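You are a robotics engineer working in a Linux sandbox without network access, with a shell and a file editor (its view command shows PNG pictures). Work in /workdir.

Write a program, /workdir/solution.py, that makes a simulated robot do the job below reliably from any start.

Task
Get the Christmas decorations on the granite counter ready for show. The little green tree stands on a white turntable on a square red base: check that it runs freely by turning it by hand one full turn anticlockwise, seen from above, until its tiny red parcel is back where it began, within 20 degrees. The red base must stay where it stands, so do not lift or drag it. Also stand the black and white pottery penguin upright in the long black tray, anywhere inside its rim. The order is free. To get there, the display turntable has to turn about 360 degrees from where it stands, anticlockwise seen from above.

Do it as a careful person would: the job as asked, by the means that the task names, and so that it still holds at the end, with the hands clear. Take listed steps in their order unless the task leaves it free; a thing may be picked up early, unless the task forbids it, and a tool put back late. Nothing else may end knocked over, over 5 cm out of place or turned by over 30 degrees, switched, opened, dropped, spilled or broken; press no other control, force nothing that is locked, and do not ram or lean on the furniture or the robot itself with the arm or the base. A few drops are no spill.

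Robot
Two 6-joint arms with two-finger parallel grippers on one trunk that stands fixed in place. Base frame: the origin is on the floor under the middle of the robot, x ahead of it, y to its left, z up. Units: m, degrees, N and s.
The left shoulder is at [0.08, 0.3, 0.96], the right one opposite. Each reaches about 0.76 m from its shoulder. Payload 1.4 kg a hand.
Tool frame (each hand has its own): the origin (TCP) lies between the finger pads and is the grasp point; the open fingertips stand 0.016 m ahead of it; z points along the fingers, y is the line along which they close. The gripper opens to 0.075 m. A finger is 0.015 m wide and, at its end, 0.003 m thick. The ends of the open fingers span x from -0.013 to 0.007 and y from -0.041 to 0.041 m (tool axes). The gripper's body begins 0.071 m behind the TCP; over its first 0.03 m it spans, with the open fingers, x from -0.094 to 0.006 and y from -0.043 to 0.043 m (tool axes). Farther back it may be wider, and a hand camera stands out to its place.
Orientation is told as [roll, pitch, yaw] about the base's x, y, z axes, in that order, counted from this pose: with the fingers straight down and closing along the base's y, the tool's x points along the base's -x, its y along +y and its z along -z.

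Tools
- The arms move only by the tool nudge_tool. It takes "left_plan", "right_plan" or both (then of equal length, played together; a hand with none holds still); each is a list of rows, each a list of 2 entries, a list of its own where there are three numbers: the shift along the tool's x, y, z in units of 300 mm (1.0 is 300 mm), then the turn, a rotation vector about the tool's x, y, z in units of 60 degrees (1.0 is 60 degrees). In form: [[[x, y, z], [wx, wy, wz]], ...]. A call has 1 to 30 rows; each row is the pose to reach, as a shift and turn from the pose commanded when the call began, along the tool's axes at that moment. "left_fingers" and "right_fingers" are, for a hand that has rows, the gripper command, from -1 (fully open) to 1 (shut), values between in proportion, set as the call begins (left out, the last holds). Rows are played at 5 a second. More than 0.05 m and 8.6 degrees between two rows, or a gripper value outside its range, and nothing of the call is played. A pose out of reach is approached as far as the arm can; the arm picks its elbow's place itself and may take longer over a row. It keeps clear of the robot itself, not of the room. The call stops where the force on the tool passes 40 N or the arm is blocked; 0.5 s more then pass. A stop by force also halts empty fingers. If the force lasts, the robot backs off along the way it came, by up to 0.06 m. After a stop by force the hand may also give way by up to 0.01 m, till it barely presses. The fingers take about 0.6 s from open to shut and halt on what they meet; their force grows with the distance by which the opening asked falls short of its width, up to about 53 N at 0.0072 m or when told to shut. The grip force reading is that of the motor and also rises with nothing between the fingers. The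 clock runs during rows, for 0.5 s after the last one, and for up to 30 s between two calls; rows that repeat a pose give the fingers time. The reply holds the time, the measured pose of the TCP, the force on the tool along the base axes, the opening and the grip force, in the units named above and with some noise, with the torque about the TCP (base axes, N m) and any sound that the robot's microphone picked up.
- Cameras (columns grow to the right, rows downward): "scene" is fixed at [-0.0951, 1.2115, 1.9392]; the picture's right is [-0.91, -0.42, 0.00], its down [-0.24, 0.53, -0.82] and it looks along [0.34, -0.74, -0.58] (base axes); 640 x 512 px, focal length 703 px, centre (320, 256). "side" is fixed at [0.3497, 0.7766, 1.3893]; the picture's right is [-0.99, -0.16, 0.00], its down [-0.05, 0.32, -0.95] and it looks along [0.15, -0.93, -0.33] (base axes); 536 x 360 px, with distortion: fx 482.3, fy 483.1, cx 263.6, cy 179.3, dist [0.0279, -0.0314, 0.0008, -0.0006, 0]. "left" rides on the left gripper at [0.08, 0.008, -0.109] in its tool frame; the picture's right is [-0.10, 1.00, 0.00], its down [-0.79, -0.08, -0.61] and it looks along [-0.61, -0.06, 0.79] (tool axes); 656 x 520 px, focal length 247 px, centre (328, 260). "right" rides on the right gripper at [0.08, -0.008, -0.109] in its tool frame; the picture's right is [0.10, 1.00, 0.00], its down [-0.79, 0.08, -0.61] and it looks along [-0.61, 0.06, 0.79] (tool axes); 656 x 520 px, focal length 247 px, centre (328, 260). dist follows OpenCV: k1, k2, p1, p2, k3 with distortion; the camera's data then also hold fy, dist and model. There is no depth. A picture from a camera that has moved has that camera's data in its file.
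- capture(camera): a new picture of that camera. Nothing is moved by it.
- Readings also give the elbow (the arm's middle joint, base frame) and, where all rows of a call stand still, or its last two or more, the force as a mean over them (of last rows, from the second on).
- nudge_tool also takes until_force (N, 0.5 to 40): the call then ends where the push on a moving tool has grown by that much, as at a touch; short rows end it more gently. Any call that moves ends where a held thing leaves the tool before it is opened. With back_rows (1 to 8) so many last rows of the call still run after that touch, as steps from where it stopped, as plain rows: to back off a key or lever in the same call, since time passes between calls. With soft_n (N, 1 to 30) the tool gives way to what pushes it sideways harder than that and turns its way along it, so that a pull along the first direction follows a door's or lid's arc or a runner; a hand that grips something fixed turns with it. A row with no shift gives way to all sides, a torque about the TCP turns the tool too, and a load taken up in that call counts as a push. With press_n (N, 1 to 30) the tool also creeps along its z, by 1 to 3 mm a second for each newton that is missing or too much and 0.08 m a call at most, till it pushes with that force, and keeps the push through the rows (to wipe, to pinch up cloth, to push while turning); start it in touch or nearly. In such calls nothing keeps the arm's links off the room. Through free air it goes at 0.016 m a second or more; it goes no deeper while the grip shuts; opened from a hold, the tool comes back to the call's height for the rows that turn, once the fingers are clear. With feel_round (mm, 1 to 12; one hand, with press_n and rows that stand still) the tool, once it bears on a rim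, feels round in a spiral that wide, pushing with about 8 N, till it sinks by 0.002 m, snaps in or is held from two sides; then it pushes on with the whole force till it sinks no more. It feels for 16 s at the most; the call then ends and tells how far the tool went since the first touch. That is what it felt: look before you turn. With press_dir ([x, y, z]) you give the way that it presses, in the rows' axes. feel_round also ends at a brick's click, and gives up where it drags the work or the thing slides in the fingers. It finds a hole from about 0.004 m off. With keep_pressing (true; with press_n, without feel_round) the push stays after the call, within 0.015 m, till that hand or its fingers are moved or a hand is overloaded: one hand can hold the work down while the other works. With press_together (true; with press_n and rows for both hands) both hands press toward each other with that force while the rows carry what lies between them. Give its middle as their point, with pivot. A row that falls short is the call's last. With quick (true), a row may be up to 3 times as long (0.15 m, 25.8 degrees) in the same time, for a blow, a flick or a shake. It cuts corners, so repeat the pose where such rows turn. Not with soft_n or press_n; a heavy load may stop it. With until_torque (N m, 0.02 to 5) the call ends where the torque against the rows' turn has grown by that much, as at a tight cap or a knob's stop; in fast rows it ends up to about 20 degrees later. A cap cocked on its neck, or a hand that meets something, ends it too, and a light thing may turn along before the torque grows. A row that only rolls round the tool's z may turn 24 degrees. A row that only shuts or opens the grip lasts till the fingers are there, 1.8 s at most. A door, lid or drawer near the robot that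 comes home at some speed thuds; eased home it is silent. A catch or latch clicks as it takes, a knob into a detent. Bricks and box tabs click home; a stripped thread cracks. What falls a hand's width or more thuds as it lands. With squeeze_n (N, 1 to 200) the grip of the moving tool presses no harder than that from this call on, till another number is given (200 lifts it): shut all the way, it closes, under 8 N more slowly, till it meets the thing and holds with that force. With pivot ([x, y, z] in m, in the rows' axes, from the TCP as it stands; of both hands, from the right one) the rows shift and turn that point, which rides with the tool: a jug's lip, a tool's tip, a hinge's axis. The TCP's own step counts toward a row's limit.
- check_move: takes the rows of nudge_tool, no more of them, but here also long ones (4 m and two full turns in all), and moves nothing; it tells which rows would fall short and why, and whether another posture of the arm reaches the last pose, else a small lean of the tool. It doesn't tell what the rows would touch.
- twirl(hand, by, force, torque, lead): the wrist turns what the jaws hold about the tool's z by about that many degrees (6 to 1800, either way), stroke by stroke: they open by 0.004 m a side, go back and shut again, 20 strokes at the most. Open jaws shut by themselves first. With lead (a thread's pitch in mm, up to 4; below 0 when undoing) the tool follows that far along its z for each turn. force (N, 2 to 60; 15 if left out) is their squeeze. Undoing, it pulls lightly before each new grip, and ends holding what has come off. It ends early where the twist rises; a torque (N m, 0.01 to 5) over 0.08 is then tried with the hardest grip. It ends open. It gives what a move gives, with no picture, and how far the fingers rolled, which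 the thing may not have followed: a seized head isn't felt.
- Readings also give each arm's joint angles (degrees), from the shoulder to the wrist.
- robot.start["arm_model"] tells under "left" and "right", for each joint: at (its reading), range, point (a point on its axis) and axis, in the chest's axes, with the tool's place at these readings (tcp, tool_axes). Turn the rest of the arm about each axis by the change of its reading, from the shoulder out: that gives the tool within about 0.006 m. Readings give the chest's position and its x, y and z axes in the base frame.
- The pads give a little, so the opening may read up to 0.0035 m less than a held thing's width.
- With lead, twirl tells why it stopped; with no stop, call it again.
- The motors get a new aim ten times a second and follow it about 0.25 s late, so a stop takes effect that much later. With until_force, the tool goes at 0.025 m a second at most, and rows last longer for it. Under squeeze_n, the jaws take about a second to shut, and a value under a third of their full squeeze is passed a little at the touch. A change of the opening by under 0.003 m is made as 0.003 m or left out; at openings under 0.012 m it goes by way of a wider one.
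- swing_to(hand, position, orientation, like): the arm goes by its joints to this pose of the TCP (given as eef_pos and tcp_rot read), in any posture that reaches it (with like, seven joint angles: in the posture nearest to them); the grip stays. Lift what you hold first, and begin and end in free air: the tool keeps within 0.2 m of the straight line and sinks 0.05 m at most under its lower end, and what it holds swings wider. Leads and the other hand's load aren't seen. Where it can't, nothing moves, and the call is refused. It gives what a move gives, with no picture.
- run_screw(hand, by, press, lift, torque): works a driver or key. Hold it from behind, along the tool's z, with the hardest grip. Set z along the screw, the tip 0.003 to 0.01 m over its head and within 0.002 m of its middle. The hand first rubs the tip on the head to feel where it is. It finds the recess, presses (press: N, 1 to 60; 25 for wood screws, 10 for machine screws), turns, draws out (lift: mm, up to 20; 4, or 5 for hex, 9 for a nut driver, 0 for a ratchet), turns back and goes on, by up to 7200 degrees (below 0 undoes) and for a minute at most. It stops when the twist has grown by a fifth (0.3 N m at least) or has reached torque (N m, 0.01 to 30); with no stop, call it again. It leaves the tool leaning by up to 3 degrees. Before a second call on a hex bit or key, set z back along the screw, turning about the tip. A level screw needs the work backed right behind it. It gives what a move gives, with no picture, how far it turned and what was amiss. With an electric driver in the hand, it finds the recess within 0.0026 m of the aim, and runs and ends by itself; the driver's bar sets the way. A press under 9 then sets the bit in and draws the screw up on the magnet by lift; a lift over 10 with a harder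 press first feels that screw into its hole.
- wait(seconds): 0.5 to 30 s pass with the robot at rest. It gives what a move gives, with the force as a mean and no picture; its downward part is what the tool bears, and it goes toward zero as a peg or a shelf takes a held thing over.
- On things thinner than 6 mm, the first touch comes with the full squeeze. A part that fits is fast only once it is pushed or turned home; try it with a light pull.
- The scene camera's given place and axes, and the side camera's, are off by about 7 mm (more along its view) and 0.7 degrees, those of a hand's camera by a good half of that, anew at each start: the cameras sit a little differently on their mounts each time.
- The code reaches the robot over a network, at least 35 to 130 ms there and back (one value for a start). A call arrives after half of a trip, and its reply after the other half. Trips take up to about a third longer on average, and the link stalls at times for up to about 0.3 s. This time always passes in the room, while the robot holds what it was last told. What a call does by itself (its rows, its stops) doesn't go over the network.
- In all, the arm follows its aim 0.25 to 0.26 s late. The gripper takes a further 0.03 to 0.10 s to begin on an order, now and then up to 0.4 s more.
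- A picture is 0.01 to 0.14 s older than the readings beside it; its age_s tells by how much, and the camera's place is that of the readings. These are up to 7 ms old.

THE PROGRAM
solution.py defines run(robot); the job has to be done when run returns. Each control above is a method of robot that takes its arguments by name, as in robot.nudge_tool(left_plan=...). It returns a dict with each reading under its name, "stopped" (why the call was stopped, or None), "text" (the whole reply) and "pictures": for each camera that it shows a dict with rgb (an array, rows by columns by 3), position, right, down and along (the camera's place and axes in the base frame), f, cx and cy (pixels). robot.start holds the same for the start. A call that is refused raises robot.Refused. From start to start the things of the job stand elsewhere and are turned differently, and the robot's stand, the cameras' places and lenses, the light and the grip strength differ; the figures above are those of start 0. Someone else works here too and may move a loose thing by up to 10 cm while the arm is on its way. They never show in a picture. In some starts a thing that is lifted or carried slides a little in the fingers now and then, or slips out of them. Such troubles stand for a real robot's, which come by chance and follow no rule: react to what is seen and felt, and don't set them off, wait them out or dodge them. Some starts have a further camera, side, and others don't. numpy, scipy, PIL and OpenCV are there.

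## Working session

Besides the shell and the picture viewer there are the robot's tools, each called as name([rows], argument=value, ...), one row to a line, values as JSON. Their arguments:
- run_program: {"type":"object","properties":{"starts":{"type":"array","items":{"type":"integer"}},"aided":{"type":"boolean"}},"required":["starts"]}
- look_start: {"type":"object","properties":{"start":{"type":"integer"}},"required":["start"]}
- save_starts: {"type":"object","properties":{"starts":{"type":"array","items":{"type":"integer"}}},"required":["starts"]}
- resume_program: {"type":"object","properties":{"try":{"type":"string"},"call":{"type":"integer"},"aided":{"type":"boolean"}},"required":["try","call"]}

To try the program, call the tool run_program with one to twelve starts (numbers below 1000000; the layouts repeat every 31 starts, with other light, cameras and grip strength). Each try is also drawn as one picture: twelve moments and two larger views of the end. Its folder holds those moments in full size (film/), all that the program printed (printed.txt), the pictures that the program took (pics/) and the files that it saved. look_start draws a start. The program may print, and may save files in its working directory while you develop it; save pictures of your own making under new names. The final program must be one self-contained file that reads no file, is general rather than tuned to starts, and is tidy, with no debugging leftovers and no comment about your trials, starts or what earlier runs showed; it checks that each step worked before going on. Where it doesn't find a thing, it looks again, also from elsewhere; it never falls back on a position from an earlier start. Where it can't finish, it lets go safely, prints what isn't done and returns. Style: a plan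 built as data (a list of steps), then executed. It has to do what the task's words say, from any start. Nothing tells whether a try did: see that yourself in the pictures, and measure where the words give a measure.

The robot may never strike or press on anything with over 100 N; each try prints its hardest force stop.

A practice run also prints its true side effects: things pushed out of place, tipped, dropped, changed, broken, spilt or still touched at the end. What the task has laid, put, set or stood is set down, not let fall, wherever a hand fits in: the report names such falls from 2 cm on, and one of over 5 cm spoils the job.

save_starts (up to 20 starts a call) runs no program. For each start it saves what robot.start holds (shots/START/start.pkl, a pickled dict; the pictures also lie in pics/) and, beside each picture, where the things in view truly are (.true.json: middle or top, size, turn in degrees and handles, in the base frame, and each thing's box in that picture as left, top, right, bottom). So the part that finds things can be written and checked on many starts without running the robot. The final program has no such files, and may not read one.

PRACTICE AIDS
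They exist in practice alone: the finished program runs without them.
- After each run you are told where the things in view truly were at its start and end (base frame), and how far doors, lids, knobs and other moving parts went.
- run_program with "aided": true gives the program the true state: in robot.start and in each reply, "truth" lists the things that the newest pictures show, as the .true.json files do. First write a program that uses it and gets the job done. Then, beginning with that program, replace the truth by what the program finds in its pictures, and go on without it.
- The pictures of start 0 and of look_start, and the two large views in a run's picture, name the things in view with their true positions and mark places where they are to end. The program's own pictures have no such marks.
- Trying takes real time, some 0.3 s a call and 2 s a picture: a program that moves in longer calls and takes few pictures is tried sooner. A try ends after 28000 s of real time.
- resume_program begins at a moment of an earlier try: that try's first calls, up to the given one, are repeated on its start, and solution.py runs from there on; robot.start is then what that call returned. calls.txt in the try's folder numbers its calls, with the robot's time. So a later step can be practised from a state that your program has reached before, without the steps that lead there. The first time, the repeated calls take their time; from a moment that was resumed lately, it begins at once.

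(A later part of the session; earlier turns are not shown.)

```bash
cd /workdir && ls && wc -l src/* && cat mk.sh && cat src/a_geometry.py src/b_things.py
```

```text
__pycache__
c1.py
c2.py
c3.py
c4.py
c5.py
c6.py
c7.py
c8.py
c9.py
crops.py
dev.py
dims.py
dr.py
ds.py
e1.py
e2.py
e3.py
final.py
fing.py
geo.py
j1.py
j2.py
kin.py
lg.sh
m1.py
mk.sh
mont.py
off.py
pc.py
pd.py
pics
pmodel.pkl
post.py
pviews.pkl
pviews2.pkl
r1.py
r2.py
r3.py
r4.py
r5.py
r6.py
resume_from.txt
runs
shots
solution.py
sposes.pkl
src
src_v1
src_v2
src_v3
src_v4
src_v5
src_v6
src_v7
st.py
start0
summ.py
sviews.pkl
t1.py
t2.py
t3.py
t4.py
t5.py
t6.py
t7.py
t8.py
t9.py
td.py
v1.py
v10.py
v11.py
v12.py
v13.py
v14.py
v15.py
v16.py
v2.py
v3.py
v4.py
v5.py
v6.py
v7.py
v8.py
v9.pkl
v9.py
vis.py
w1.py
w2.py
w3.pkl
w3.py
w4.py
x1.py
x2.py
x3.py
x5.py
x6.py
x7.py
x8.py
x9.py
xlib.py
zoom.py
  117 src/a_geometry.py
  104 src/b_things.py
  260 src/c_vision.py
  179 src/d_arm.py
  114 src/e_turn.py
  252 src/f_penguin.py
   39 src/g_plan.py
 1065 total
cd /workdir; cat src/[a-g]_*.py > final.py; cat final.py dev.py $1 > solution.py; python -m py_compile solution.py
"""Turn the little tree's turntable once round and stand the penguin in the tray.

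The arm's own readings are only good to a few centimetres, so every contact is guided by the
camera on the same hand: the outline of each thing's shape is fitted to its picture.
Lengths are in metres and angles in degrees.
"""
from collections import namedtuple
from itertools import takewhile

import cv2
import numpy as np
from scipy.ndimage import map_coordinates
from scipy.optimize import least_squares
from scipy.spatial.transform import Rotation


class Trouble(Exception):
    """A step did not have the result that it should have."""


# ---------------------------------------------------------------- geometry

UP = np.array([0.0, 0.0, 1.0])
FINGERS_DOWN = np.diag([-1.0, 1.0, -1.0])
PER_DEGREE = 0.005      # the shift that counts as much as a turn by one degree


class Pose(namedtuple("Pose", "p R")):
    """A frame: its origin p, and its axes as the columns of R."""

    def to_base(self, points):
        return self.p + np.asarray(points) @ self.R.T

    def to_local(self, points):
        return (np.asarray(points) - self.p) @ self.R

    def shifted(self, by):
        return Pose(self.p + by, self.R)

    def toward(self, other, share):
        return Pose(self.p + share * (other.p - self.p), turn(share * turn_between(self.R, other.R)) @ self.R)

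    def distance(self, other):
        return max(np.linalg.norm(other.p - self.p), PER_DEGREE * np.degrees(np.linalg.norm(turn_between(self.R, other.R))))

    def carrying(self, inner):
        """The pose of something whose pose in this frame is `inner`."""
        return Pose(self.to_base(inner.p), self.R @ inner.R)

    def inverse(self):
        return Pose(-self.p @ self.R, self.R.T)

    def squared(self):
        """The frame, turned about its own z axis to face the way that the robot does."""
        return Pose(self.p, self.R @ yaw(-bearing(self.R[:, 0])))


def turn(vector):
    return Rotation.from_rotvec(vector).as_matrix()


def turn_between(first, second):
    return Rotation.from_matrix(second @ first.T).as_rotvec()


def yaw(angle):
    return turn(np.radians(angle) * UP)


def heading(angle):
    return np.array([np.cos(np.radians(angle)), np.sin(np.radians(angle)), 0.0])


def bearing(vector):
    return np.degrees(np.arctan2(vector[1], vector[0]))


def wrap(angle):
    return (angle + 180) % 360 - 180


def normalised(vectors):
    return vectors / (np.linalg.norm(vectors, axis=-1, keepdims=True) + 1e-12)


def tool_axes(angles):
    return Rotation.from_euler("xyz", angles, degrees=True).as_matrix() @ FINGERS_DOWN


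def pointing(azimuth, dip):
    """Tool axes with the fingers toward azimuth, dip below the level, and the camera beneath."""
    return tool_axes([0, dip - 90, azimuth])


def lathe(profile, corners=36):
    spokes = np.array([heading(a) for a in np.arange(corners) * 360 / corners])
    return np.vstack([radius * spokes + height * UP for radius, height in profile])


def rounded_plate(half_x, half_y, radius, height):
    corners = lathe([(radius, height)], 16) @ yaw(11.25).T
    return corners + np.sign(corners) * [half_x - radius, half_y - radius, 0]


def ball(radius, height):
    angles = np.radians(np.linspace(-90, 90, 17))
    return lathe(zip(radius * np.cos(angles), height + radius * np.sin(angles)), 24)


def grid(xs, ys, zs):
    return np.array([[x, y, z] for x in xs for y in ys for z in zs], float)


def both_sides(points):
    return np.vstack([points, np.asarray(points) * [1, -1, 1]])


# ---------------------------------------------------------------- what the things look like

# parts:  convex pieces, each with the colour in which its outline shows; on one axis, later ones hide earlier ones
# probes: points that must (True) or must not (False) have a colour; those of a round thing
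#         are given with x along the line of sight
# anchor: a point that has the first probes' colour, and the pixel stride of the search for it
# repeat: the turn about its axis after which the thing's outline is the same again
# blocks: boxes, by two opposite corners, that the hand has to keep out of
Thing = namedtuple("Thing", "name parts probes anchor stride round repeat blocks")

COUNTER_HEIGHT = 0.934
COUNTER_TOP = grid(np.linspace(0.58, 0.8, 16), np.linspace(-0.3, 0.5, 60), [COUNTER_HEIGHT])

DISC_TOP = 0.0578
DISC = lathe([(0.055, 0.052), (0.055, DISC_TOP)], 48)
CONES = [(0.0328, 0.0696, 0.125), (0.026, 0.0997, 0.1435), (0.0173, 0.1276, 0.160)]  # radius, foot, tip
TREE = [lathe([(radius, foot), (0, tip)], 48) for radius, foot, tip in CONES]
RED_BASE = np.vstack([rounded_plate(0.0594, 0.0594, 0.003, 0.0082), rounded_plate(0.0594, 0.0594, 0.003, 0.047),
                      rounded_plate(0.0585, 0.0585, 0.0021, 0.0491), rounded_plate(0.0565, 0.0565, 0.0005, 0.05)])
DISPLAY = Thing(
    "tree display",
    parts=[(RED_BASE, "red"), (DISC, "white")] + [(cone, "green") for cone in TREE],
    probes=[(both_sides([[0, 0.021, 0.076], [0, 0.008, 0.085], [0, 0.015, 0.105], [0, 0.008, 0.133]]), "green", True),
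            (both_sides([[0, 0.042, 0.085], [0, 0.034, 0.11], [0, 0.023, 0.14], [0, 0.004, 0.175]]), "green", False),
            (grid([-0.058], [-0.04, 0, 0.04], [0.015, 0.035]), "red", True),
            (grid([-0.046], [-0.012, 0, 0.012], [DISC_TOP]), "red", False),
            (grid([-0.046], [-0.012, 0, 0.012], [DISC_TOP]), "green", False)],
    anchor=[0, 0, 0.09], stride=4, round=True, repeat=90,
    blocks=[([-half, -half, 0], [half, half, top]) for half, top in ((0.072, 0.08), (0.042, 0.12), (0.028, 0.17))])

# The parcels' corners, in the turntable's frame with the red one on its x axis.
PARCELS = {"red": grid([0.0315, 0.045], [-0.006, 0.006], [DISC_TOP, 0.0695]),
           "gold": grid([-0.028, -0.018], [0.030, 0.040], [DISC_TOP, 0.0665])}

# The penguin faces along its x axis.
HEAD_RADIUS = 0.0202
HEAD = np.array([0, 0, 0.1008])
BEAK_TIP = np.array([0.033, 0, 0.0995])
BEAK = np.vstack([grid([0.02], [-0.004, 0.004], [0.0955, 0.1035]), BEAK_TIP])
BODY = lathe([(0.0225, 0), (0.0278, 0.008), (0.0295, 0.02), (0.0303, 0.04), (0.0278, 0.055), (0.0254, 0.068), (0.0189, 0.083)])
BELLY = both_sides([[0.0252, 0.0102, 0.0626], [0.0276, 0.015, 0.0387], [0.0293, 0.0079, 0.0204],
                    [0.0279, 0.003, 0.0656], [0.0338, 0.003, 0.0403], [0.0305, 0.003, 0.0193]])
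WING = np.vstack([lathe([(1, 0)], 8) * size + middle for size, middle in (
    ([0.0027, 0.002, 0], [0, 0.0258, 0.0735]), ([0.0033, 0.0013, 0], [0, 0.038, 0.0512]),
    ([0.0027, 0.0029, 0], [0, 0.0365, 0.028]))])
FOOT = grid([0.018, 0.036], [0.004, 0.02], [0, 0.008])
SCARF = lathe([(0.0224, 0.081), (0.0224, 0.0881), (0.017, 0.0881)], 24).reshape(3, 24, 3)[:, :4].reshape(-1, 3)
PENGUIN = Thing(
    "penguin",
    parts=[(BODY, "glossy"), (ball(HEAD_RADIUS, HEAD[2]), "glossy"), (WING, "glossy"), (WING * [1, -1, 1], "glossy"),
           (BELLY, "white"), (BEAK, None), (FOOT, None), (FOOT * [1, -1, 1], None)]
    + [(SCARF @ yaw(angle).T, "red") for angle in range(0, 360, 45)],
    probes=[(both_sides([[-0.021, 0.004, 0.0835], [-0.017, 0.012, 0.0835], [-0.011, 0.017, 0.0835],
                         [-0.006, 0.0195, 0.0845]]), "red", True),
            (both_sides([[0, 0.025, 0.0845], [0, 0.028, 0.0845]]), "red", False),
            (both_sides([[-0.022, 0.01, 0.071], [-0.016, 0.006, 0.098]]), "red", False),
            (both_sides([[0, 0.012, 0.1], [0, 0.007, 0.112]]), "pied", True),
            (grid([0], [-0.018, 0, 0.018], [0.02, 0.035, 0.05]), "pied", True),
            (both_sides([[0, 0.004, 0.131], [0, 0.021, 0.12], [0, 0.028, 0.1], [0, 0.035, 0.085],
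                         [0, 0.046, 0.06], [0, 0.04, 0.015]]), "pied", False)],
    anchor=[-0.021, 0, 0.0835], stride=2, round=True, repeat=360, blocks=[])

TRAY_FLOOR, TRAY_RIM = 0.004, 0.022
TRAY_INSIDE = np.array([0.193, 0.053])
TRAY = Thing(
    "tray",
    parts=[(np.vstack([rounded_plate(0.194, 0.055, 0.014, 0.001), rounded_plate(0.2, 0.06, 0.02, 0.02),
                       rounded_plate(0.2, 0.06, 0.02, TRAY_RIM)]), "black")],
    probes=[(grid(np.linspace(-0.15, 0.15, 5), [-0.025, 0.025], [0.011]), "black", True),
            (grid(np.linspace(-0.18, 0.18, 7), [-0.05, 0.05], [0.011]), "black", True),
            (grid([-0.185, 0.185], [-0.04, 0, 0.04], [0.011]), "black", True),
            (grid(np.linspace(-0.18, 0.18, 9), [-0.09], [0.011]), "black", False),
            (grid(np.linspace(-0.18, 0.18, 9), [0.09], [0.011]), "black", False),
            (grid([-0.23, 0.23], [-0.04, 0, 0.04], [0.011]), "black", False)],
    anchor=[0, 0, 0.011], stride=7, round=False, repeat=180,
    blocks=[([-1, -1, -1], [1, 1, 0]), ([-0.2, -0.06, 0], [0.2, 0.06, TRAY_FLOOR]),
            ([-0.208, -0.068, 0], [0.208, -0.045, TRAY_RIM]), ([-0.208, 0.045, 0], [0.208, 0.068, TRAY_RIM]),
            ([-0.208, -0.068, 0], [-0.185, 0.068, TRAY_RIM]), ([0.185, -0.068, 0], [0.208, 0.068, TRAY_RIM])])

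# The front of an upright that divides the shelves behind the tray; its x axis points into them.
POST_SIDE = 0.0235
POST = Thing(
    "shelves' post",
    parts=[(grid([0], [-POST_SIDE, POST_SIDE], [0, 0.32]), "wood")],
    probes=[(grid([0], [-0.016, 0, 0.016], [0.008, 0.02, 0.04, 0.08, 0.14, 0.2]), "wood", True),
            (grid([0], [-0.034], [0.015, 0.05, 0.09, 0.14, 0.2]), "wood", False),
            (grid([0], [0.034], [0.015, 0.05, 0.09, 0.14, 0.2]), "wood", False),
            (grid([0], [-0.016, 0, 0.016], [-0.008, -0.02]), "wood", False)],
    anchor=[0, 0, 0.04], stride=4, round=False, repeat=360, blocks=[([-0.008, -POST_SIDE, 0], [0.3, POST_SIDE, 0.4])])

# A finger's outline as its hand's camera sees it, in the tool frame with the gripper shut.
FINGER_EDGE = np.array([[-0.0399, 0, -0.0348], [-0.0177, 0, 0.0001], [-0.0049, 0, 0.0144], [0.0053, 0, 0.0142],
                        [0.0069, 0.0021, 0.0133], [0.0084, 0.0061, -0.0159], [0.0089, 0.0202, -0.0508]])
FINGER = np.vstack([FINGER_EDGE, grid([-0.06, 0.011], [0, 0.028], [-0.062])])
GRIPPER_BODY = grid([-0.094, 0.012], [-0.045, 0.045], [-0.058, -0.14])
PAD = np.array([-0.003, 0, 0.001])      # the middle of the finger pads
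PAD_CORNER = FINGER_EDGE[3]             # their foremost corner on the camera's side

# The hand as balls, each a middle and a radius: one finger of the shut gripper, then body, wrist and camera.
FINGER_BALLS = np.array([[0, 0, 0.012, 0.004], [0, 0, -0.002, 0.005], [0, 0, -0.016, 0.007],
                         [-0.008, 0, -0.033, 0.013], [-0.015, 0, -0.051, 0.02], [-0.015, 0, -0.062, 0.02]])
BODY_BALLS = np.array([[-0.04, 0, -0.09, 0.048], [-0.03, 0, -0.16, 0.05], [-0.03, 0, -0.23, 0.05], [0.085, 0, -0.115, 0.02]])
```

```bash
cd /workdir && cat src/c_vision.py
```

```text
# ---------------------------------------------------------------- seeing

Sighting = namedtuple("Sighting", "pose quality length")     # the share of the outline that fits, and its length


def ramp(values, low, high):
    return np.clip((values - low) / (high - low), 0, 1)


class View:
    """A picture, taken from a camera whose axes are the picture's right, down and along."""

    def __init__(self, picture, camera, in_front=()):
        self.camera = camera
        self.focal = picture["f"]
        self.centre = np.array([picture["cx"], picture["cy"]]) - 0.5
        self.rgb = np.asarray(picture["rgb"])[..., :3].astype(np.float32)
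        self.size = np.array(self.rgb.shape[1::-1])
        self.hidden = cv2.dilate(self.silhouette(in_front), np.ones((7, 7), np.uint8)) > 0
        r, g, b = cv2.split(cv2.GaussianBlur(self.rgb, (0, 0), 0.7))
        log_r, log_g, log_b = np.log([r + 10, g + 10, b + 10])
        granite = self.project(COUNTER_TOP)
        granite = granite[self.shows(granite)]
        warmth, wood = (tint / max(np.percentile(self.pick(tint, granite) if len(granite) > 30 else tint, 60), 10)
                        for tint in (r - b, (r + g) / 2 - b / 2))
        white = ramp(b / np.median(g[~self.hidden]), 1.3, 2.2) * ramp(log_b - log_r, -0.65, -0.45)
        red, green = ramp(log_r - 2 * log_g + log_b, 0.2, 0.55), ramp(log_g - log_r, 0, 0.2)
        black = ramp(warmth, 0.85, 0.5) * (1 - green)
        self.colours = {"red": red, "green": green, "black": black, "pied": np.maximum(black, white) * (1 - red),
                        "wood": ramp(cv2.GaussianBlur(wood, (0, 0), 1.5), 1.2, 1.7),
                        "gold": ramp(log_g - log_b, 0.35, 0.6) * ramp(log_r - log_g, -0.1, 0.05)}
        self.contrasts = {"red": [np.maximum(r - 2 * g + b, 0)], "green": [np.maximum(2 * g - r - b, 0)], "white": [b],
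                          "grey": [b - r], "black": [40 * ramp(warmth, 0.95, 0.35)], "wood": [30 * wood],
                          "glossy": [np.maximum(70 * ramp(warmth, 1.3, 0), 50 * white), -25 * log_r]}

    def project(self, points):
        local = self.camera.to_local(points)
        return self.centre + self.focal * local[..., :2] / np.maximum(local[..., 2:], 1e-3)

    def rays(self, pixels):
        return normalised(np.column_stack([(pixels - self.centre) / self.focal, np.ones(len(pixels))]) @ self.camera.R.T)

    def silhouette(self, solids):
        mask = np.zeros(self.size[::-1], np.uint8)
        for solid in solids:
            cv2.fillConvexPoly(mask, cv2.convexHull(np.round(self.project(solid)).astype(np.int32)), 1)
        return mask

    def pick(self, image, pixels):
        index = np.clip(np.round(pixels).astype(int), 0, self.size - 1)
        return image[index[..., 1], index[..., 0]]

    def shows(self, pixels, border=0):
        return ((pixels > border) & (pixels < self.size - 1 - border)).all(-1) & ~self.pick(self.hidden, pixels)

    def edges(self, colour, pixels, normals, reach):
        """Where the colour falls off most within reach along each normal, and how steeply."""
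        steps = np.arange(-reach - 2.5, reach + 2.51, 0.5)
        line = pixels[:, None] + steps[:, None] * normals[:, None]
        values = [map_coordinates(image, [line[..., 1], line[..., 0]], order=1, mode="nearest") for image in self.contrasts[colour]]
        kernel = np.array([0.3, 0.7, 1, 1, 0, -1, -1, -0.7, -0.3]) / 3
        fall = np.lib.stride_tricks.sliding_window_view(values, len(kernel), axis=-1).dot(kernel).max(0)
        steps = steps[4:-4]
        best = np.argmax((fall * np.exp(-0.5 * (steps / (1.5 * reach)) ** 2))[:, 1:-1], axis=1) + 1
        before, peak, after = (fall[np.arange(len(pixels)), best + k] for k in (-1, 0, 1))
        offset = steps[best] + 0.5 * np.clip(0.5 * (before - after) / np.minimum(before - 2 * peak + after, -1e-6), -1, 1)
        return pixels + normals * offset[:, None], peak


def calibrate(picture, tool, opening):
    """The hand camera's true pose in the tool frame, from where the open fingers appear in it."""
    axes = Rotation.from_matrix(np.array([picture[key] for key in ("right", "down", "along")]).T).as_matrix()
    view = View(picture, Pose(tool.to_local(picture["position"]), tool.R.T @ axes))
    counts = [14, 5, 3, 2, 7, 16]
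    points = np.vstack([a + (b - a) * (np.arange(n)[:, None] + 0.5) / n
                        for a, b, n in zip(FINGER_EDGE, FINGER_EDGE[1:], counts)])
    points = both_sides(points + [0, opening / 2, 0])
    tangents = both_sides(np.repeat(np.diff(FINGER_EDGE, axis=0), counts, axis=0))
    outward = np.repeat([1, -1], sum(counts))[:, None]
    spread = np.repeat([0.006, 0.012], 3)

    def seen(model, change):
        return view.project(Pose(change[:3], turn(change[3:])).to_base(model))

    change = np.zeros(6)
    for reach in (22, 16, 10, 6, 4, 3, 2, 2):
        pixels = seen(points, change)
        normals = normalised(seen(points + 0.01 * tangents, change) - pixels)[:, ::-1] * [1, -1] * outward
        targets, strength = view.edges("grey", pixels, normals, reach)
        clear = strength > 15
        change = least_squares(lambda x: np.r_[((seen(points, x) - targets) * normals).sum(1)[clear], x / spread],
                               change, loss="cauchy", f_scale=0.3 * reach, x_scale=1e-3).x
    if np.mean(clear & (np.linalg.norm(targets - pixels, axis=1) < 1)) < 0.5:
        return view.camera
    fingers = Pose(change[:3], turn(change[3:]))
    return Pose(fingers.to_local(view.camera.p), fingers.R.T @ view.camera.R)


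def outline(view, thing, pose):
    """The thing's visible outline: for each part its colour, points on it and outward normals."""
    eye = pose.to_local(view.camera.p)
    parts = sorted(thing.parts, key=lambda part: round(part[0].mean(0)[:2] @ eye[:2], 6))
    labels = np.full(view.size[::-1], -1, np.int8)
    hulls = []
    for k, (points, _) in enumerate(parts):
        pixels = np.clip(view.project(pose.to_base(points)), -3000, 3000)
        order = cv2.convexHull(pixels.astype(np.float32), returnPoints=False)[:, 0]
        cv2.fillConvexPoly(labels, np.round(pixels[order] * 16).astype(np.int32), k, shift=4)
        hulls.append((points[order], pixels[order]))
    for k, (points, corners) in enumerate(hulls):
        colour = parts[k][1]
        sides = np.roll(corners, -1, axis=0) - corners
        lengths = np.linalg.norm(sides, axis=1) + 1e-9
        starts = np.r_[0, np.cumsum(lengths)]
        marks = np.arange(1.5, starts[-1], 3.0)
        side = np.searchsorted(starts, marks, "right") - 1
        share = ((marks - starts[side]) / lengths[side])[:, None]
        samples = points[side] + share * (np.roll(points, -1, axis=0) - points)[side]
        pixels = view.project(pose.to_base(samples))
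        normals = normalised(sides[side])[:, ::-1] * [1, -1]
        normals *= np.sign(((pixels - corners.mean(0)) * normals).sum(1))[:, None]
        beyond = view.pick(labels, pixels + 2 * normals)
        alike = [i for i, part in enumerate(parts) if part[1] == colour]
        keep = (view.shows(pixels, 4) & (view.pick(labels, pixels - 1.5 * normals) == k)
                & (beyond < k) & ~np.isin(beyond, alike))
        if colour and keep.any():
            yield colour, samples[keep], normals[keep]


def fit(view, thing, guess, reaches, shift=0.02, lean=4.0, spin=10.0):
    """Lay the thing's outline on the picture's edges, about within shift, lean and spin of the guess."""
    spread = np.r_[np.broadcast_to(shift, 3), np.radians([lean, lean, spin])]
    change, quality = np.zeros(6), 0.0

    def posed(x):
        return Pose(guess.p + x[:3], guess.R @ turn(x[3:]))

    def misfit(x):
        return ((view.project(posed(x).to_base(points)) - targets) * normals).sum(1)

    for reach in reaches:
        found = [(samples, out, *view.edges(colour, view.project(posed(change).to_base(samples)), out, reach))
                 for colour, samples, out in outline(view, thing, posed(change))]
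        if sum(len(part[0]) for part in found) < 20:
            return Sighting(guess, 0.0, 0.0)
        points, normals, targets, strength = (np.concatenate(column) for column in zip(*found))
        clear = strength > 6
        for _ in range(4):
            error = misfit(change)
            slope = np.stack([(misfit(change + 1e-6 * e) - error) / 1e-6 for e in np.eye(6)], axis=1)
            weight = clear / (1 + (error / (0.3 * reach)) ** 2) / max(1, 0.5 * reach) ** 2
            change = change - np.linalg.solve(slope.T @ (weight[:, None] * slope) + np.diag(spread ** -2.0),
                                              slope.T @ (weight * error) + change / spread ** 2)
        quality = np.mean(clear & (np.abs(error) < 1.5))
    return Sighting(posed(change), quality, len(points) * np.linalg.norm(view.camera.to_local(posed(change).to_base(thing.anchor))))


def facing(rays, axis):
    """Frames with z along the axis and x as nearly along each ray as can be."""
    across = normalised(np.cross(axis, rays))
    return np.stack([np.cross(across, axis), across, np.broadcast_to(axis, across.shape)], axis=-1)


def likeness(view, thing, origins, frames):
    """From 0 to 1 for each pose: how well the colours at the thing's probes agree."""
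    score = np.ones(len(origins))
    for k, (points, colour, wanted) in enumerate(thing.probes):
        pixels = view.project(origins[:, None] + points @ frames.transpose(0, 2, 1))
        shown = view.shows(pixels)
        agree = view.pick(view.colours[colour], pixels)
        agree = np.where(shown, agree if wanted else 1 - agree, 0.3 if k == 0 else 0.6)
        score *= agree.mean(1)
    return score


def likeness_at(view, thing, pose):
    ray = pose.to_base(thing.anchor) - view.camera.p
    frames = facing(ray[None], pose.R[:, 2]) if thing.round else pose.R[None]
    return likeness(view, thing, pose.p[None], frames)[0]


def candidates(view, thing, near, within):
    """The few poses on the counter whose colours agree best."""
    usable = (view.colours[thing.probes[0][1]] > 0.5) & ~view.hidden
    rays = view.rays(np.argwhere(usable[::thing.stride, ::thing.stride])[:, ::-1] * thing.stride)
    ranges = 0.09 * 1.05 ** np.arange(44)
    anchors = view.camera.p + rays[:, None] * ranges[:, None]
    ray, step = np.nonzero((np.abs(anchors[..., 2] - thing.anchor[2] - COUNTER_HEIGHT) < 0.025 + 0.08 * ranges)
                           & (np.linalg.norm((anchors - near)[..., :2], axis=-1) < within + 0.03))
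    if not len(ray):
        return []
    choices = [facing(rays[ray], UP)] if thing.round else \
        [np.broadcast_to(yaw(a), (len(ray), 3, 3)) for a in range(0, thing.repeat, 10)]
    origins = [anchors[ray, step] - frames @ thing.anchor for frames in choices]
    scores = np.concatenate([likeness(view, thing, *each) for each in zip(origins, choices)])
    origins, frames, best = np.concatenate(origins), np.concatenate(choices), []
    while len(best) < 3 and scores.max() > 0.12:
        k = np.argmax(scores)
        best.append(Pose(origins[k], frames[k]))
        scores[np.linalg.norm(origins - origins[k], axis=1) < 0.03] = 0
    return best


def follow(view, thing, expected, quality=0.3, **leeway):
    """The thing's pose if it is very nearly where it is expected, or None."""
    sighting = max((fit(view, thing, expected, wide + (9, 6, 4, 3, 2, 2), **leeway) for wide in ((), (20, 14))),
                   key=lambda s: s.quality)
    return sighting.pose if sighting.quality > quality and likeness_at(view, thing, sighting.pose) > 0.12 else None


def find(view, thing, near=UP, within=np.inf):
    """The thing's pose, sought all over the picture or within a distance of a point, or None."""
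    spins, reaches = (range(0, thing.repeat, 30), (10, 7, 5, 3, 2)) if thing.round else ([0], (16, 12, 9, 6, 4, 3, 2))
    sightings = [fit(view, thing, Pose(pose.p, pose.R @ yaw(spin)), reaches, spin=15)
                 for pose in candidates(view, thing, near, within) for spin in spins]
    sightings = [s for s in sightings if s.quality > 0.4 and likeness_at(view, thing, s.pose) > 0.15]
    if not sightings:
        return None
    return max(sightings, key=lambda s: s.length * s.quality ** 2 * likeness_at(view, thing, s.pose)).pose


def parcel_angle(view, display):
    """The red parcel's bearing on the display, from both parcels against the disc and the tree, or None."""
    tree = view.silhouette([display.to_base(cone) for cone in TREE]) > 0
    backdrop = cv2.erode(view.silhouette([display.to_base(DISC)]) | tree, np.ones((3, 3), np.uint8)) & ~view.hidden
    eye = display.to_local(view.camera.p)
    angles = np.arange(0, 360, 1.5)
    score = np.zeros(len(angles))
    for colour, parcel in PARCELS.items():
        before = (backdrop * (2 * view.colours[colour] - 1)).astype(np.float32)
        behind = before * ~tree
        for k, angle in enumerate(angles):
            corners = parcel @ yaw(angle).T
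            middle = corners.mean(0)
            evidence = before if (eye - middle)[:2] @ middle[:2] > 0 else behind
            mask = view.silhouette([display.to_base(corners)])
            score[k] += cv2.mean(evidence, mask)[0] * cv2.countNonZero(mask)
    if score.max() < 0.15 * (0.012 * view.focal / np.linalg.norm(eye)) ** 2:
        return None
    best = angles[np.argmax(score)]
    offsets = wrap(angles - best)
    return best + np.average(offsets, weights=np.maximum(score - 0.8 * score.max(), 0) * (abs(offsets) < 30))


def standing_on(view, penguin, plane, height):
    """The penguin fitted anew as standing at a height in the plane's frame, which fixes its range."""
    eye, head = plane.to_local(view.camera.p), plane.to_local(penguin.to_base(HEAD))
    foot = eye + (head - eye) * (height + HEAD[2] - eye[2]) / (head[2] - eye[2]) - HEAD
    guess = Pose(plane.to_base(foot), plane.R @ yaw(bearing(plane.R.T @ penguin.R[:, 0])))
    return fit(view, PENGUIN, guess, (4, 3, 2, 2), shift=(0.02, 0.02, 0.001), lean=1).pose


def post_near(view, counter, point):
    """The upright that stands on the counter within a hand's length of the point, or None."""
    steps = np.arange(-0.15, 0.15, 0.005)
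    feet = counter.to_base(counter.to_local(point) * [1, 1, 0] + grid(steps, steps, [0]))
    scores = likeness(view, POST, feet, np.broadcast_to(counter.R, (len(feet), 3, 3)))
    return follow(view, POST, Pose(feet[np.argmax(scores)], counter.R), 0.7, shift=(0.02, 0.02, 0.001), lean=2, spin=1)
```

```bash
cd /workdir && cat src/d_arm.py src/e_turn.py
```

```text
# ---------------------------------------------------------------- the arms

FULL_OPENING = 0.075
JOINTS = [0, 1, 3, 4, 5, 6]     # the readings that belong to the six joints
STRAIGHTEST_ELBOW = 30           # any straighter, and the hand's height is poorly controlled
FRICTION = np.array([0.2, 0.85, 0.75, 0.6, 0.45, 0.3])     # by how much each soft joint trails its aim
LOOKOUT_DIP = 41                # shows the counter's front edge, with the fingertips above anything on it
CLOSE = 0.025                   # how far a thing may seem to shift between two looks from close by


class Arm:
    """One arm with its gripper and camera. `aim` is the pose last commanded, `tool` the one read."""

    def __init__(self, cell, side):
        self.cell, self.side = cell, side
        model = cell.readings["arm_model"][side]
        chest = np.array(cell.readings["chest position"])
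        self.rest_joints = np.array(model["at"])[JOINTS]
        self.limits = np.array(model["range"])[JOINTS].T
        self.pivots = np.array(model["point"])[JOINTS] + chest
        self.axes = normalised(np.array(model["axis"])[JOINTS])
        self.rest_tool = Pose(np.array(model["tcp"]) + chest, Rotation.from_matrix(np.array(model["tool_axes"]).T).as_matrix())
        self.aim = self.tool
        self.mount = calibrate(cell.readings["pictures"][side], self.tool, self.opening)

    @property
    def tool(self):
        return Pose(np.array(self.cell.readings[self.side + "_eef_pos"]), tool_axes(self.cell.readings[self.side + "_tcp_rot"]))

    @property
    def opening(self):
        return self.cell.readings[self.side + "_width"]

    @property
    def joints(self):
        return np.array(self.cell.readings[self.side + "_joint angles"])[JOINTS]

    def azimuth_to(self, point):
        return bearing(point - self.pivots[0])

    def chain(self, joints):
        """The tool's pose at these joint angles, and a point on each joint's axis and its direction."""
        link, pivots, axes = Pose(np.zeros(3), np.eye(3)), [], []
        for pivot, axis, R in zip(self.pivots, self.axes, turn(self.axes * np.radians(joints - self.rest_joints)[:, None])):
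            pivots.append(link.to_base(pivot))
            axes.append(link.R @ axis)
            link = Pose(link.to_base(pivot - R @ pivot), link.R @ R)
        return link.carrying(self.rest_tool), np.array(pivots), np.array(axes)

    def solve(self, pose):
        """Joint angles that reach the pose, or None."""
        joints = np.array([0.0, 40, 80, 0, 90, 0])
        for _ in range(40):
            tool, pivots, axes = self.chain(joints)
            error = np.r_[pose.p - tool.p, 0.2 * turn_between(tool.R, pose.R)]
            if np.linalg.norm(error) < 4e-4:
                return joints
            slope = np.hstack([np.cross(axes, tool.p - pivots), 0.2 * axes]).T
            step = np.degrees(np.linalg.solve(slope.T @ slope + 1e-4 * np.eye(6), slope.T @ error))
            joints = np.clip(joints + step * min(1, 20 / np.abs(step).max()), *self.limits)
        return None

    def postures(self, poses):
        postures = [self.solve(pose) for pose in poses]
        if any(joints is None for joints in postures):
            raise Trouble(f"the {self.side} arm can't reach where it has to go")
        return postures

    def reaches(self, *poses):
        return all(joints is not None and joints[2] > STRAIGHTEST_ELBOW for joints in map(self.solve, poses))

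    def within_reach(self, pose, limit=0.03):
        """The pose, drawn toward the shoulder by a little if it has to be."""
        for back in np.linspace(0, limit, 16):
            nearer = pose.shifted(-back * heading(self.azimuth_to(pose.p)))
            if self.reaches(nearer):
                return nearer
        return pose

    def move(self, *waypoints, opening=None, pace=0.03, **options):
        """Go through the waypoints in straight lines, by at most `pace` a row and gently enough not to set the links swinging."""
        path = [self.aim]
        for goal in waypoints:
            start = path[-1]
            path += [start.toward(goal, share) for share in np.linspace(0, 1, int(start.distance(goal) / 0.01) + 2)[1:]]
        turns = np.abs(np.diff([self.joints, *self.postures(path[1:])], axis=0)).max(1)
        way = np.cumsum([0] + [max(a.distance(b), PER_DEGREE * angle, 1e-6) for a, b, angle in zip(path, path[1:], turns)])
        if opening is not None:
            options[self.side + "_fingers"] = float(max(1 - 2 * opening / FULL_OPENING, -1))
        calls = int(np.ceil(way[-1] / pace / 25))
        speeds = np.r_[np.convolve(np.ones(int(np.ceil(way[-1] / pace / calls))), np.ones(5)), 0]
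        for call in range(calls):
            marks = np.interp((call + np.cumsum(speeds) / speeds.sum()) * way[-1] / calls, way, np.arange(len(path)))
            self.play([path[int(mark)].toward(path[int(np.ceil(mark))], mark % 1) for mark in marks], options)

    def play(self, poses, options):
        rows = [[(self.aim.to_local(pose.p) / 0.3).tolist(),
                 (np.degrees(self.aim.R.T @ turn_between(self.aim.R, pose.R)) / 60).tolist()] for pose in poses]
        try:
            self.cell.readings = self.cell.robot.nudge_tool(**{self.side + "_plan": rows}, **options)
        except self.cell.robot.Refused as refusal:
            raise Trouble(f"a move was refused: {refusal}")
        stopped = self.cell.readings["stopped"]
        self.aim = self.tool if stopped else poses[-1]
        if stopped or np.linalg.norm(self.tool.p - self.aim.p) > 0.09:
            raise Trouble(f"the {self.side} arm fell short ({stopped or 'held back'})")

    def steer(self, *waypoints, sag=0, **options):
        """Like move, but each joint's aim leads it by as much as friction and a load will hold it back."""
        postures, aims = [self.joints, *self.postures(map(self.within_reach, waypoints))], []
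        for here, there in zip(postures, postures[1:]):
            lead = FRICTION * np.clip(2 * (there - here), -1, 1) - sag
            aims += [self.chain(joints + lead)[0] for joints in (here, there)]
        self.move(*aims, **options)

    def set_fingers(self, opening, **options):
        self.move(self.aim, opening=opening, **options)

    def look(self):
        tool, finger = self.tool, FINGER + [0, self.opening / 2, 0]
        picture = self.cell.robot.capture(camera=self.side)["pictures"][self.side]
        return View(picture, tool.carrying(self.mount),
                    [tool.to_base(solid) for solid in (finger, finger * [1, -1, 1], GRIPPER_BODY)])

    def look_at(self, thing, expected, within):
        """A new view and the thing's pose in it, which has to be near the one expected."""
        view = self.look()
        pose = follow(view, thing, expected) if within <= CLOSE else None
        pose = pose or find(view, thing, expected.p, within)
        if pose is None or np.linalg.norm(pose.to_base(thing.anchor[2] * UP) - expected.to_base(thing.anchor[2] * UP)) > within:
            raise Trouble(f"the {thing.name} is no longer where it stood")
        return view, pose


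class Cell:
    """The robot, its newest readings, and the places from which its hands look over the counter."""

    def __init__(self, robot):
        self.robot, self.readings = robot, robot.start
        self.left, self.right = Arm(self, "left"), Arm(self, "right")
        self.raised = set()

    def parking(self, arm):
        return Pose(np.array([0.31, 0.27 if arm is self.left else -0.21, 1.0]), pointing(0, 80))

    def lookouts(self, arm):
        places = {"left": [(0.38, 0.24, 1.15, -5), (0.40, 0.12, 1.17, -20), (0.40, 0.30, 1.12, 10)],
                  "right": [(0.38, -0.17, 1.15, 12), (0.40, -0.05, 1.17, 25), (0.41, -0.18, 1.12, 0)]}
        return [Pose(np.array(place[:3]), pointing(place[3], LOOKOUT_DIP)) for place in places[arm.side]]

    def bring(self, arm, pose, opening=0):
        """Take one hand to a pose high before the counter, with the other out of its way."""
        for other in self.raised - {arm}:
            self.park(other)
        if arm not in self.raised:
            arm.move(self.parking(arm), opening=0)
            self.raised.add(arm)
        arm.move(pose, opening=opening)

    def park(self, arm):
        arm.move(self.lookouts(arm)[0], self.parking(arm))
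        self.raised.discard(arm)

    def park_all(self):
        for arm in list(self.raised):
            self.park(arm)

    def seek(self, things, arms, first=()):
        """Look from one place after another till one picture shows all the things."""
        for arm in arms:
            for lookout in [*first, *self.lookouts(arm)]:
                self.bring(arm, lookout)
                view = arm.look()
                poses = [find(view, thing) for thing in things]
                if None not in poses:
                    return view, poses
        raise Trouble("can't find the " + " and the ".join(thing.name for thing in things))


# ---------------------------------------------------------------- turning the turntable

class Turntable:
    """Pinches the tree's top tier lightly and swings the hand round it, as often as a full turn takes."""

    TIER_RADIUS, TIER_HEIGHT = CONES[-1][:2]
    SQUEEZE = 10
    TOLERANCE = 5

    def __init__(self, cell):
        self.cell = cell
        self.arm = self.dip = self.span = self.end = None
        self.display = self.stand = self.first_angle = None
        self.turned = 0.0

    def pose(self, azimuth, back=0.0):
        """The tool's pose with the tier between the pads, or that far back from it."""
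        R = self.display.R @ pointing(azimuth - bearing(self.display.R[:, 0]), self.dip)
        return Pose(self.display.to_base(self.TIER_HEIGHT * UP) - back * R[:, 2], R)

    def before_tree(self, back):
        return self.arm.within_reach(self.pose(self.end, back))

    def swing(self, tool, angle, display_at_end):
        """Go round the tree, which the arm's readings put in a slightly different place from each side."""
        around = self.display.inverse().carrying(tool)
        self.arm.steer(*[self.display.toward(display_at_end, share).carrying(Pose(np.zeros(3), yaw(share * angle))).carrying(around)
                         for share in np.linspace(0, 1, int(abs(angle) / 5) + 2)[1:]])

    def adopt(self, display):
        """Keep the frame of the square base turned the same way from one sighting to the next."""
        before = 0 if self.display is None else bearing(self.display.R[:, 0])
        self.display = Pose(display.p, display.R @ yaw(90 * round((before - bearing(display.R[:, 0])) / 90)))

    def look(self, within=CLOSE):
        view, display = self.arm.look_at(DISPLAY, self.display, within)
        self.adopt(display)
        return view

    def find_display(self):
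        _, (display,) = self.cell.seek([DISPLAY], [self.cell.left, self.cell.right])
        self.adopt(display)
        arms = [self.cell.left, self.cell.right][::1 if display.p[1] > 0 else -1]
        for self.dip, self.span in ((35, 76), (30, 76), (30, 63), (26, 63), (22, 63), (15, 47)):
            for self.arm in arms:
                middle = self.arm.azimuth_to(display.p)
                self.end = middle + self.span / 2
                if self.arm.reaches(*[self.pose(azimuth).shifted(0.026 * heading(middle))
                                      for azimuth in (self.end - self.span, self.end)]):
                    return
        raise Trouble("the turntable is out of reach")

    def reach_tree(self):
        self.cell.bring(self.arm, self.before_tree(0.13), FULL_OPENING)
        self.look(within=0.06)
        self.arm.move(self.before_tree(0.055))
        self.look()
        self.arm.move(self.pose(self.end), pace=0.012)
        self.measure(0)
        self.stand = self.display

    def measure(self, expected):
        """Update how far the disc has turned; `expected` is the change since the last measure."""
        self.turned += expected
        angle = parcel_angle(self.look(), self.display)
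        if angle is None:
            self.arm.move(self.before_tree(0.055))
            angle = parcel_angle(self.look(), self.display)
            self.arm.move(self.pose(self.end), pace=0.012)
        if angle is None:
            raise Trouble("can't make out the parcels")
        if self.first_angle is None:
            self.first_angle = angle
        self.turned += wrap(angle - self.first_angle - self.turned)

    def pinch(self):
        """Shut the fingers on the tier from both sides alike, so that the light base isn't pushed."""
        arm = self.arm
        self.look()
        aside = arm.tool.to_local(self.display.to_base(self.TIER_HEIGHT * UP))[1]
        if abs(aside) > 0.002:
            arm.move(arm.aim.shifted(aside * arm.aim.R[:, 1]))
        arm.set_fingers(0, squeeze_n=self.SQUEEZE)
        if abs(arm.opening - 2 * self.TIER_RADIUS) > 0.012:
            raise Trouble("the fingers have missed the tree's top tier")
        self.look()

    def stroke(self, angle):
        """Swing back with open fingers, pinch, and swing forward by the angle."""
        self.swing(self.pose(self.end), -angle, self.display)
        self.pinch()
        self.swing(self.arm.tool, angle, self.stand)
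        self.arm.set_fingers(FULL_OPENING)
        self.measure(angle)

    def turn_round(self):
        for _ in range(12):
            remaining = 360 - self.turned
            if abs(remaining) < self.TOLERANCE:
                return
            self.stroke(max(remaining / np.ceil(abs(remaining) / self.span), -8))
        raise Trouble(f"the turntable has turned by {self.turned:.0f} degrees")

    def check_base(self):
        shift = np.linalg.norm((self.display.p - self.stand.p)[:2])
        print(f"The turntable has turned by {self.turned:.0f} degrees; its base is {1000 * shift:.0f} mm from where it stood.")

    def withdraw(self):
        if self.arm in self.cell.raised:
            self.arm.set_fingers(FULL_OPENING)
            self.arm.steer(self.arm.tool.shifted(0.045 * UP - 0.08 * heading(bearing(self.arm.tool.R[:, 2]))), pace=0.015)
        self.cell.park_all()
```

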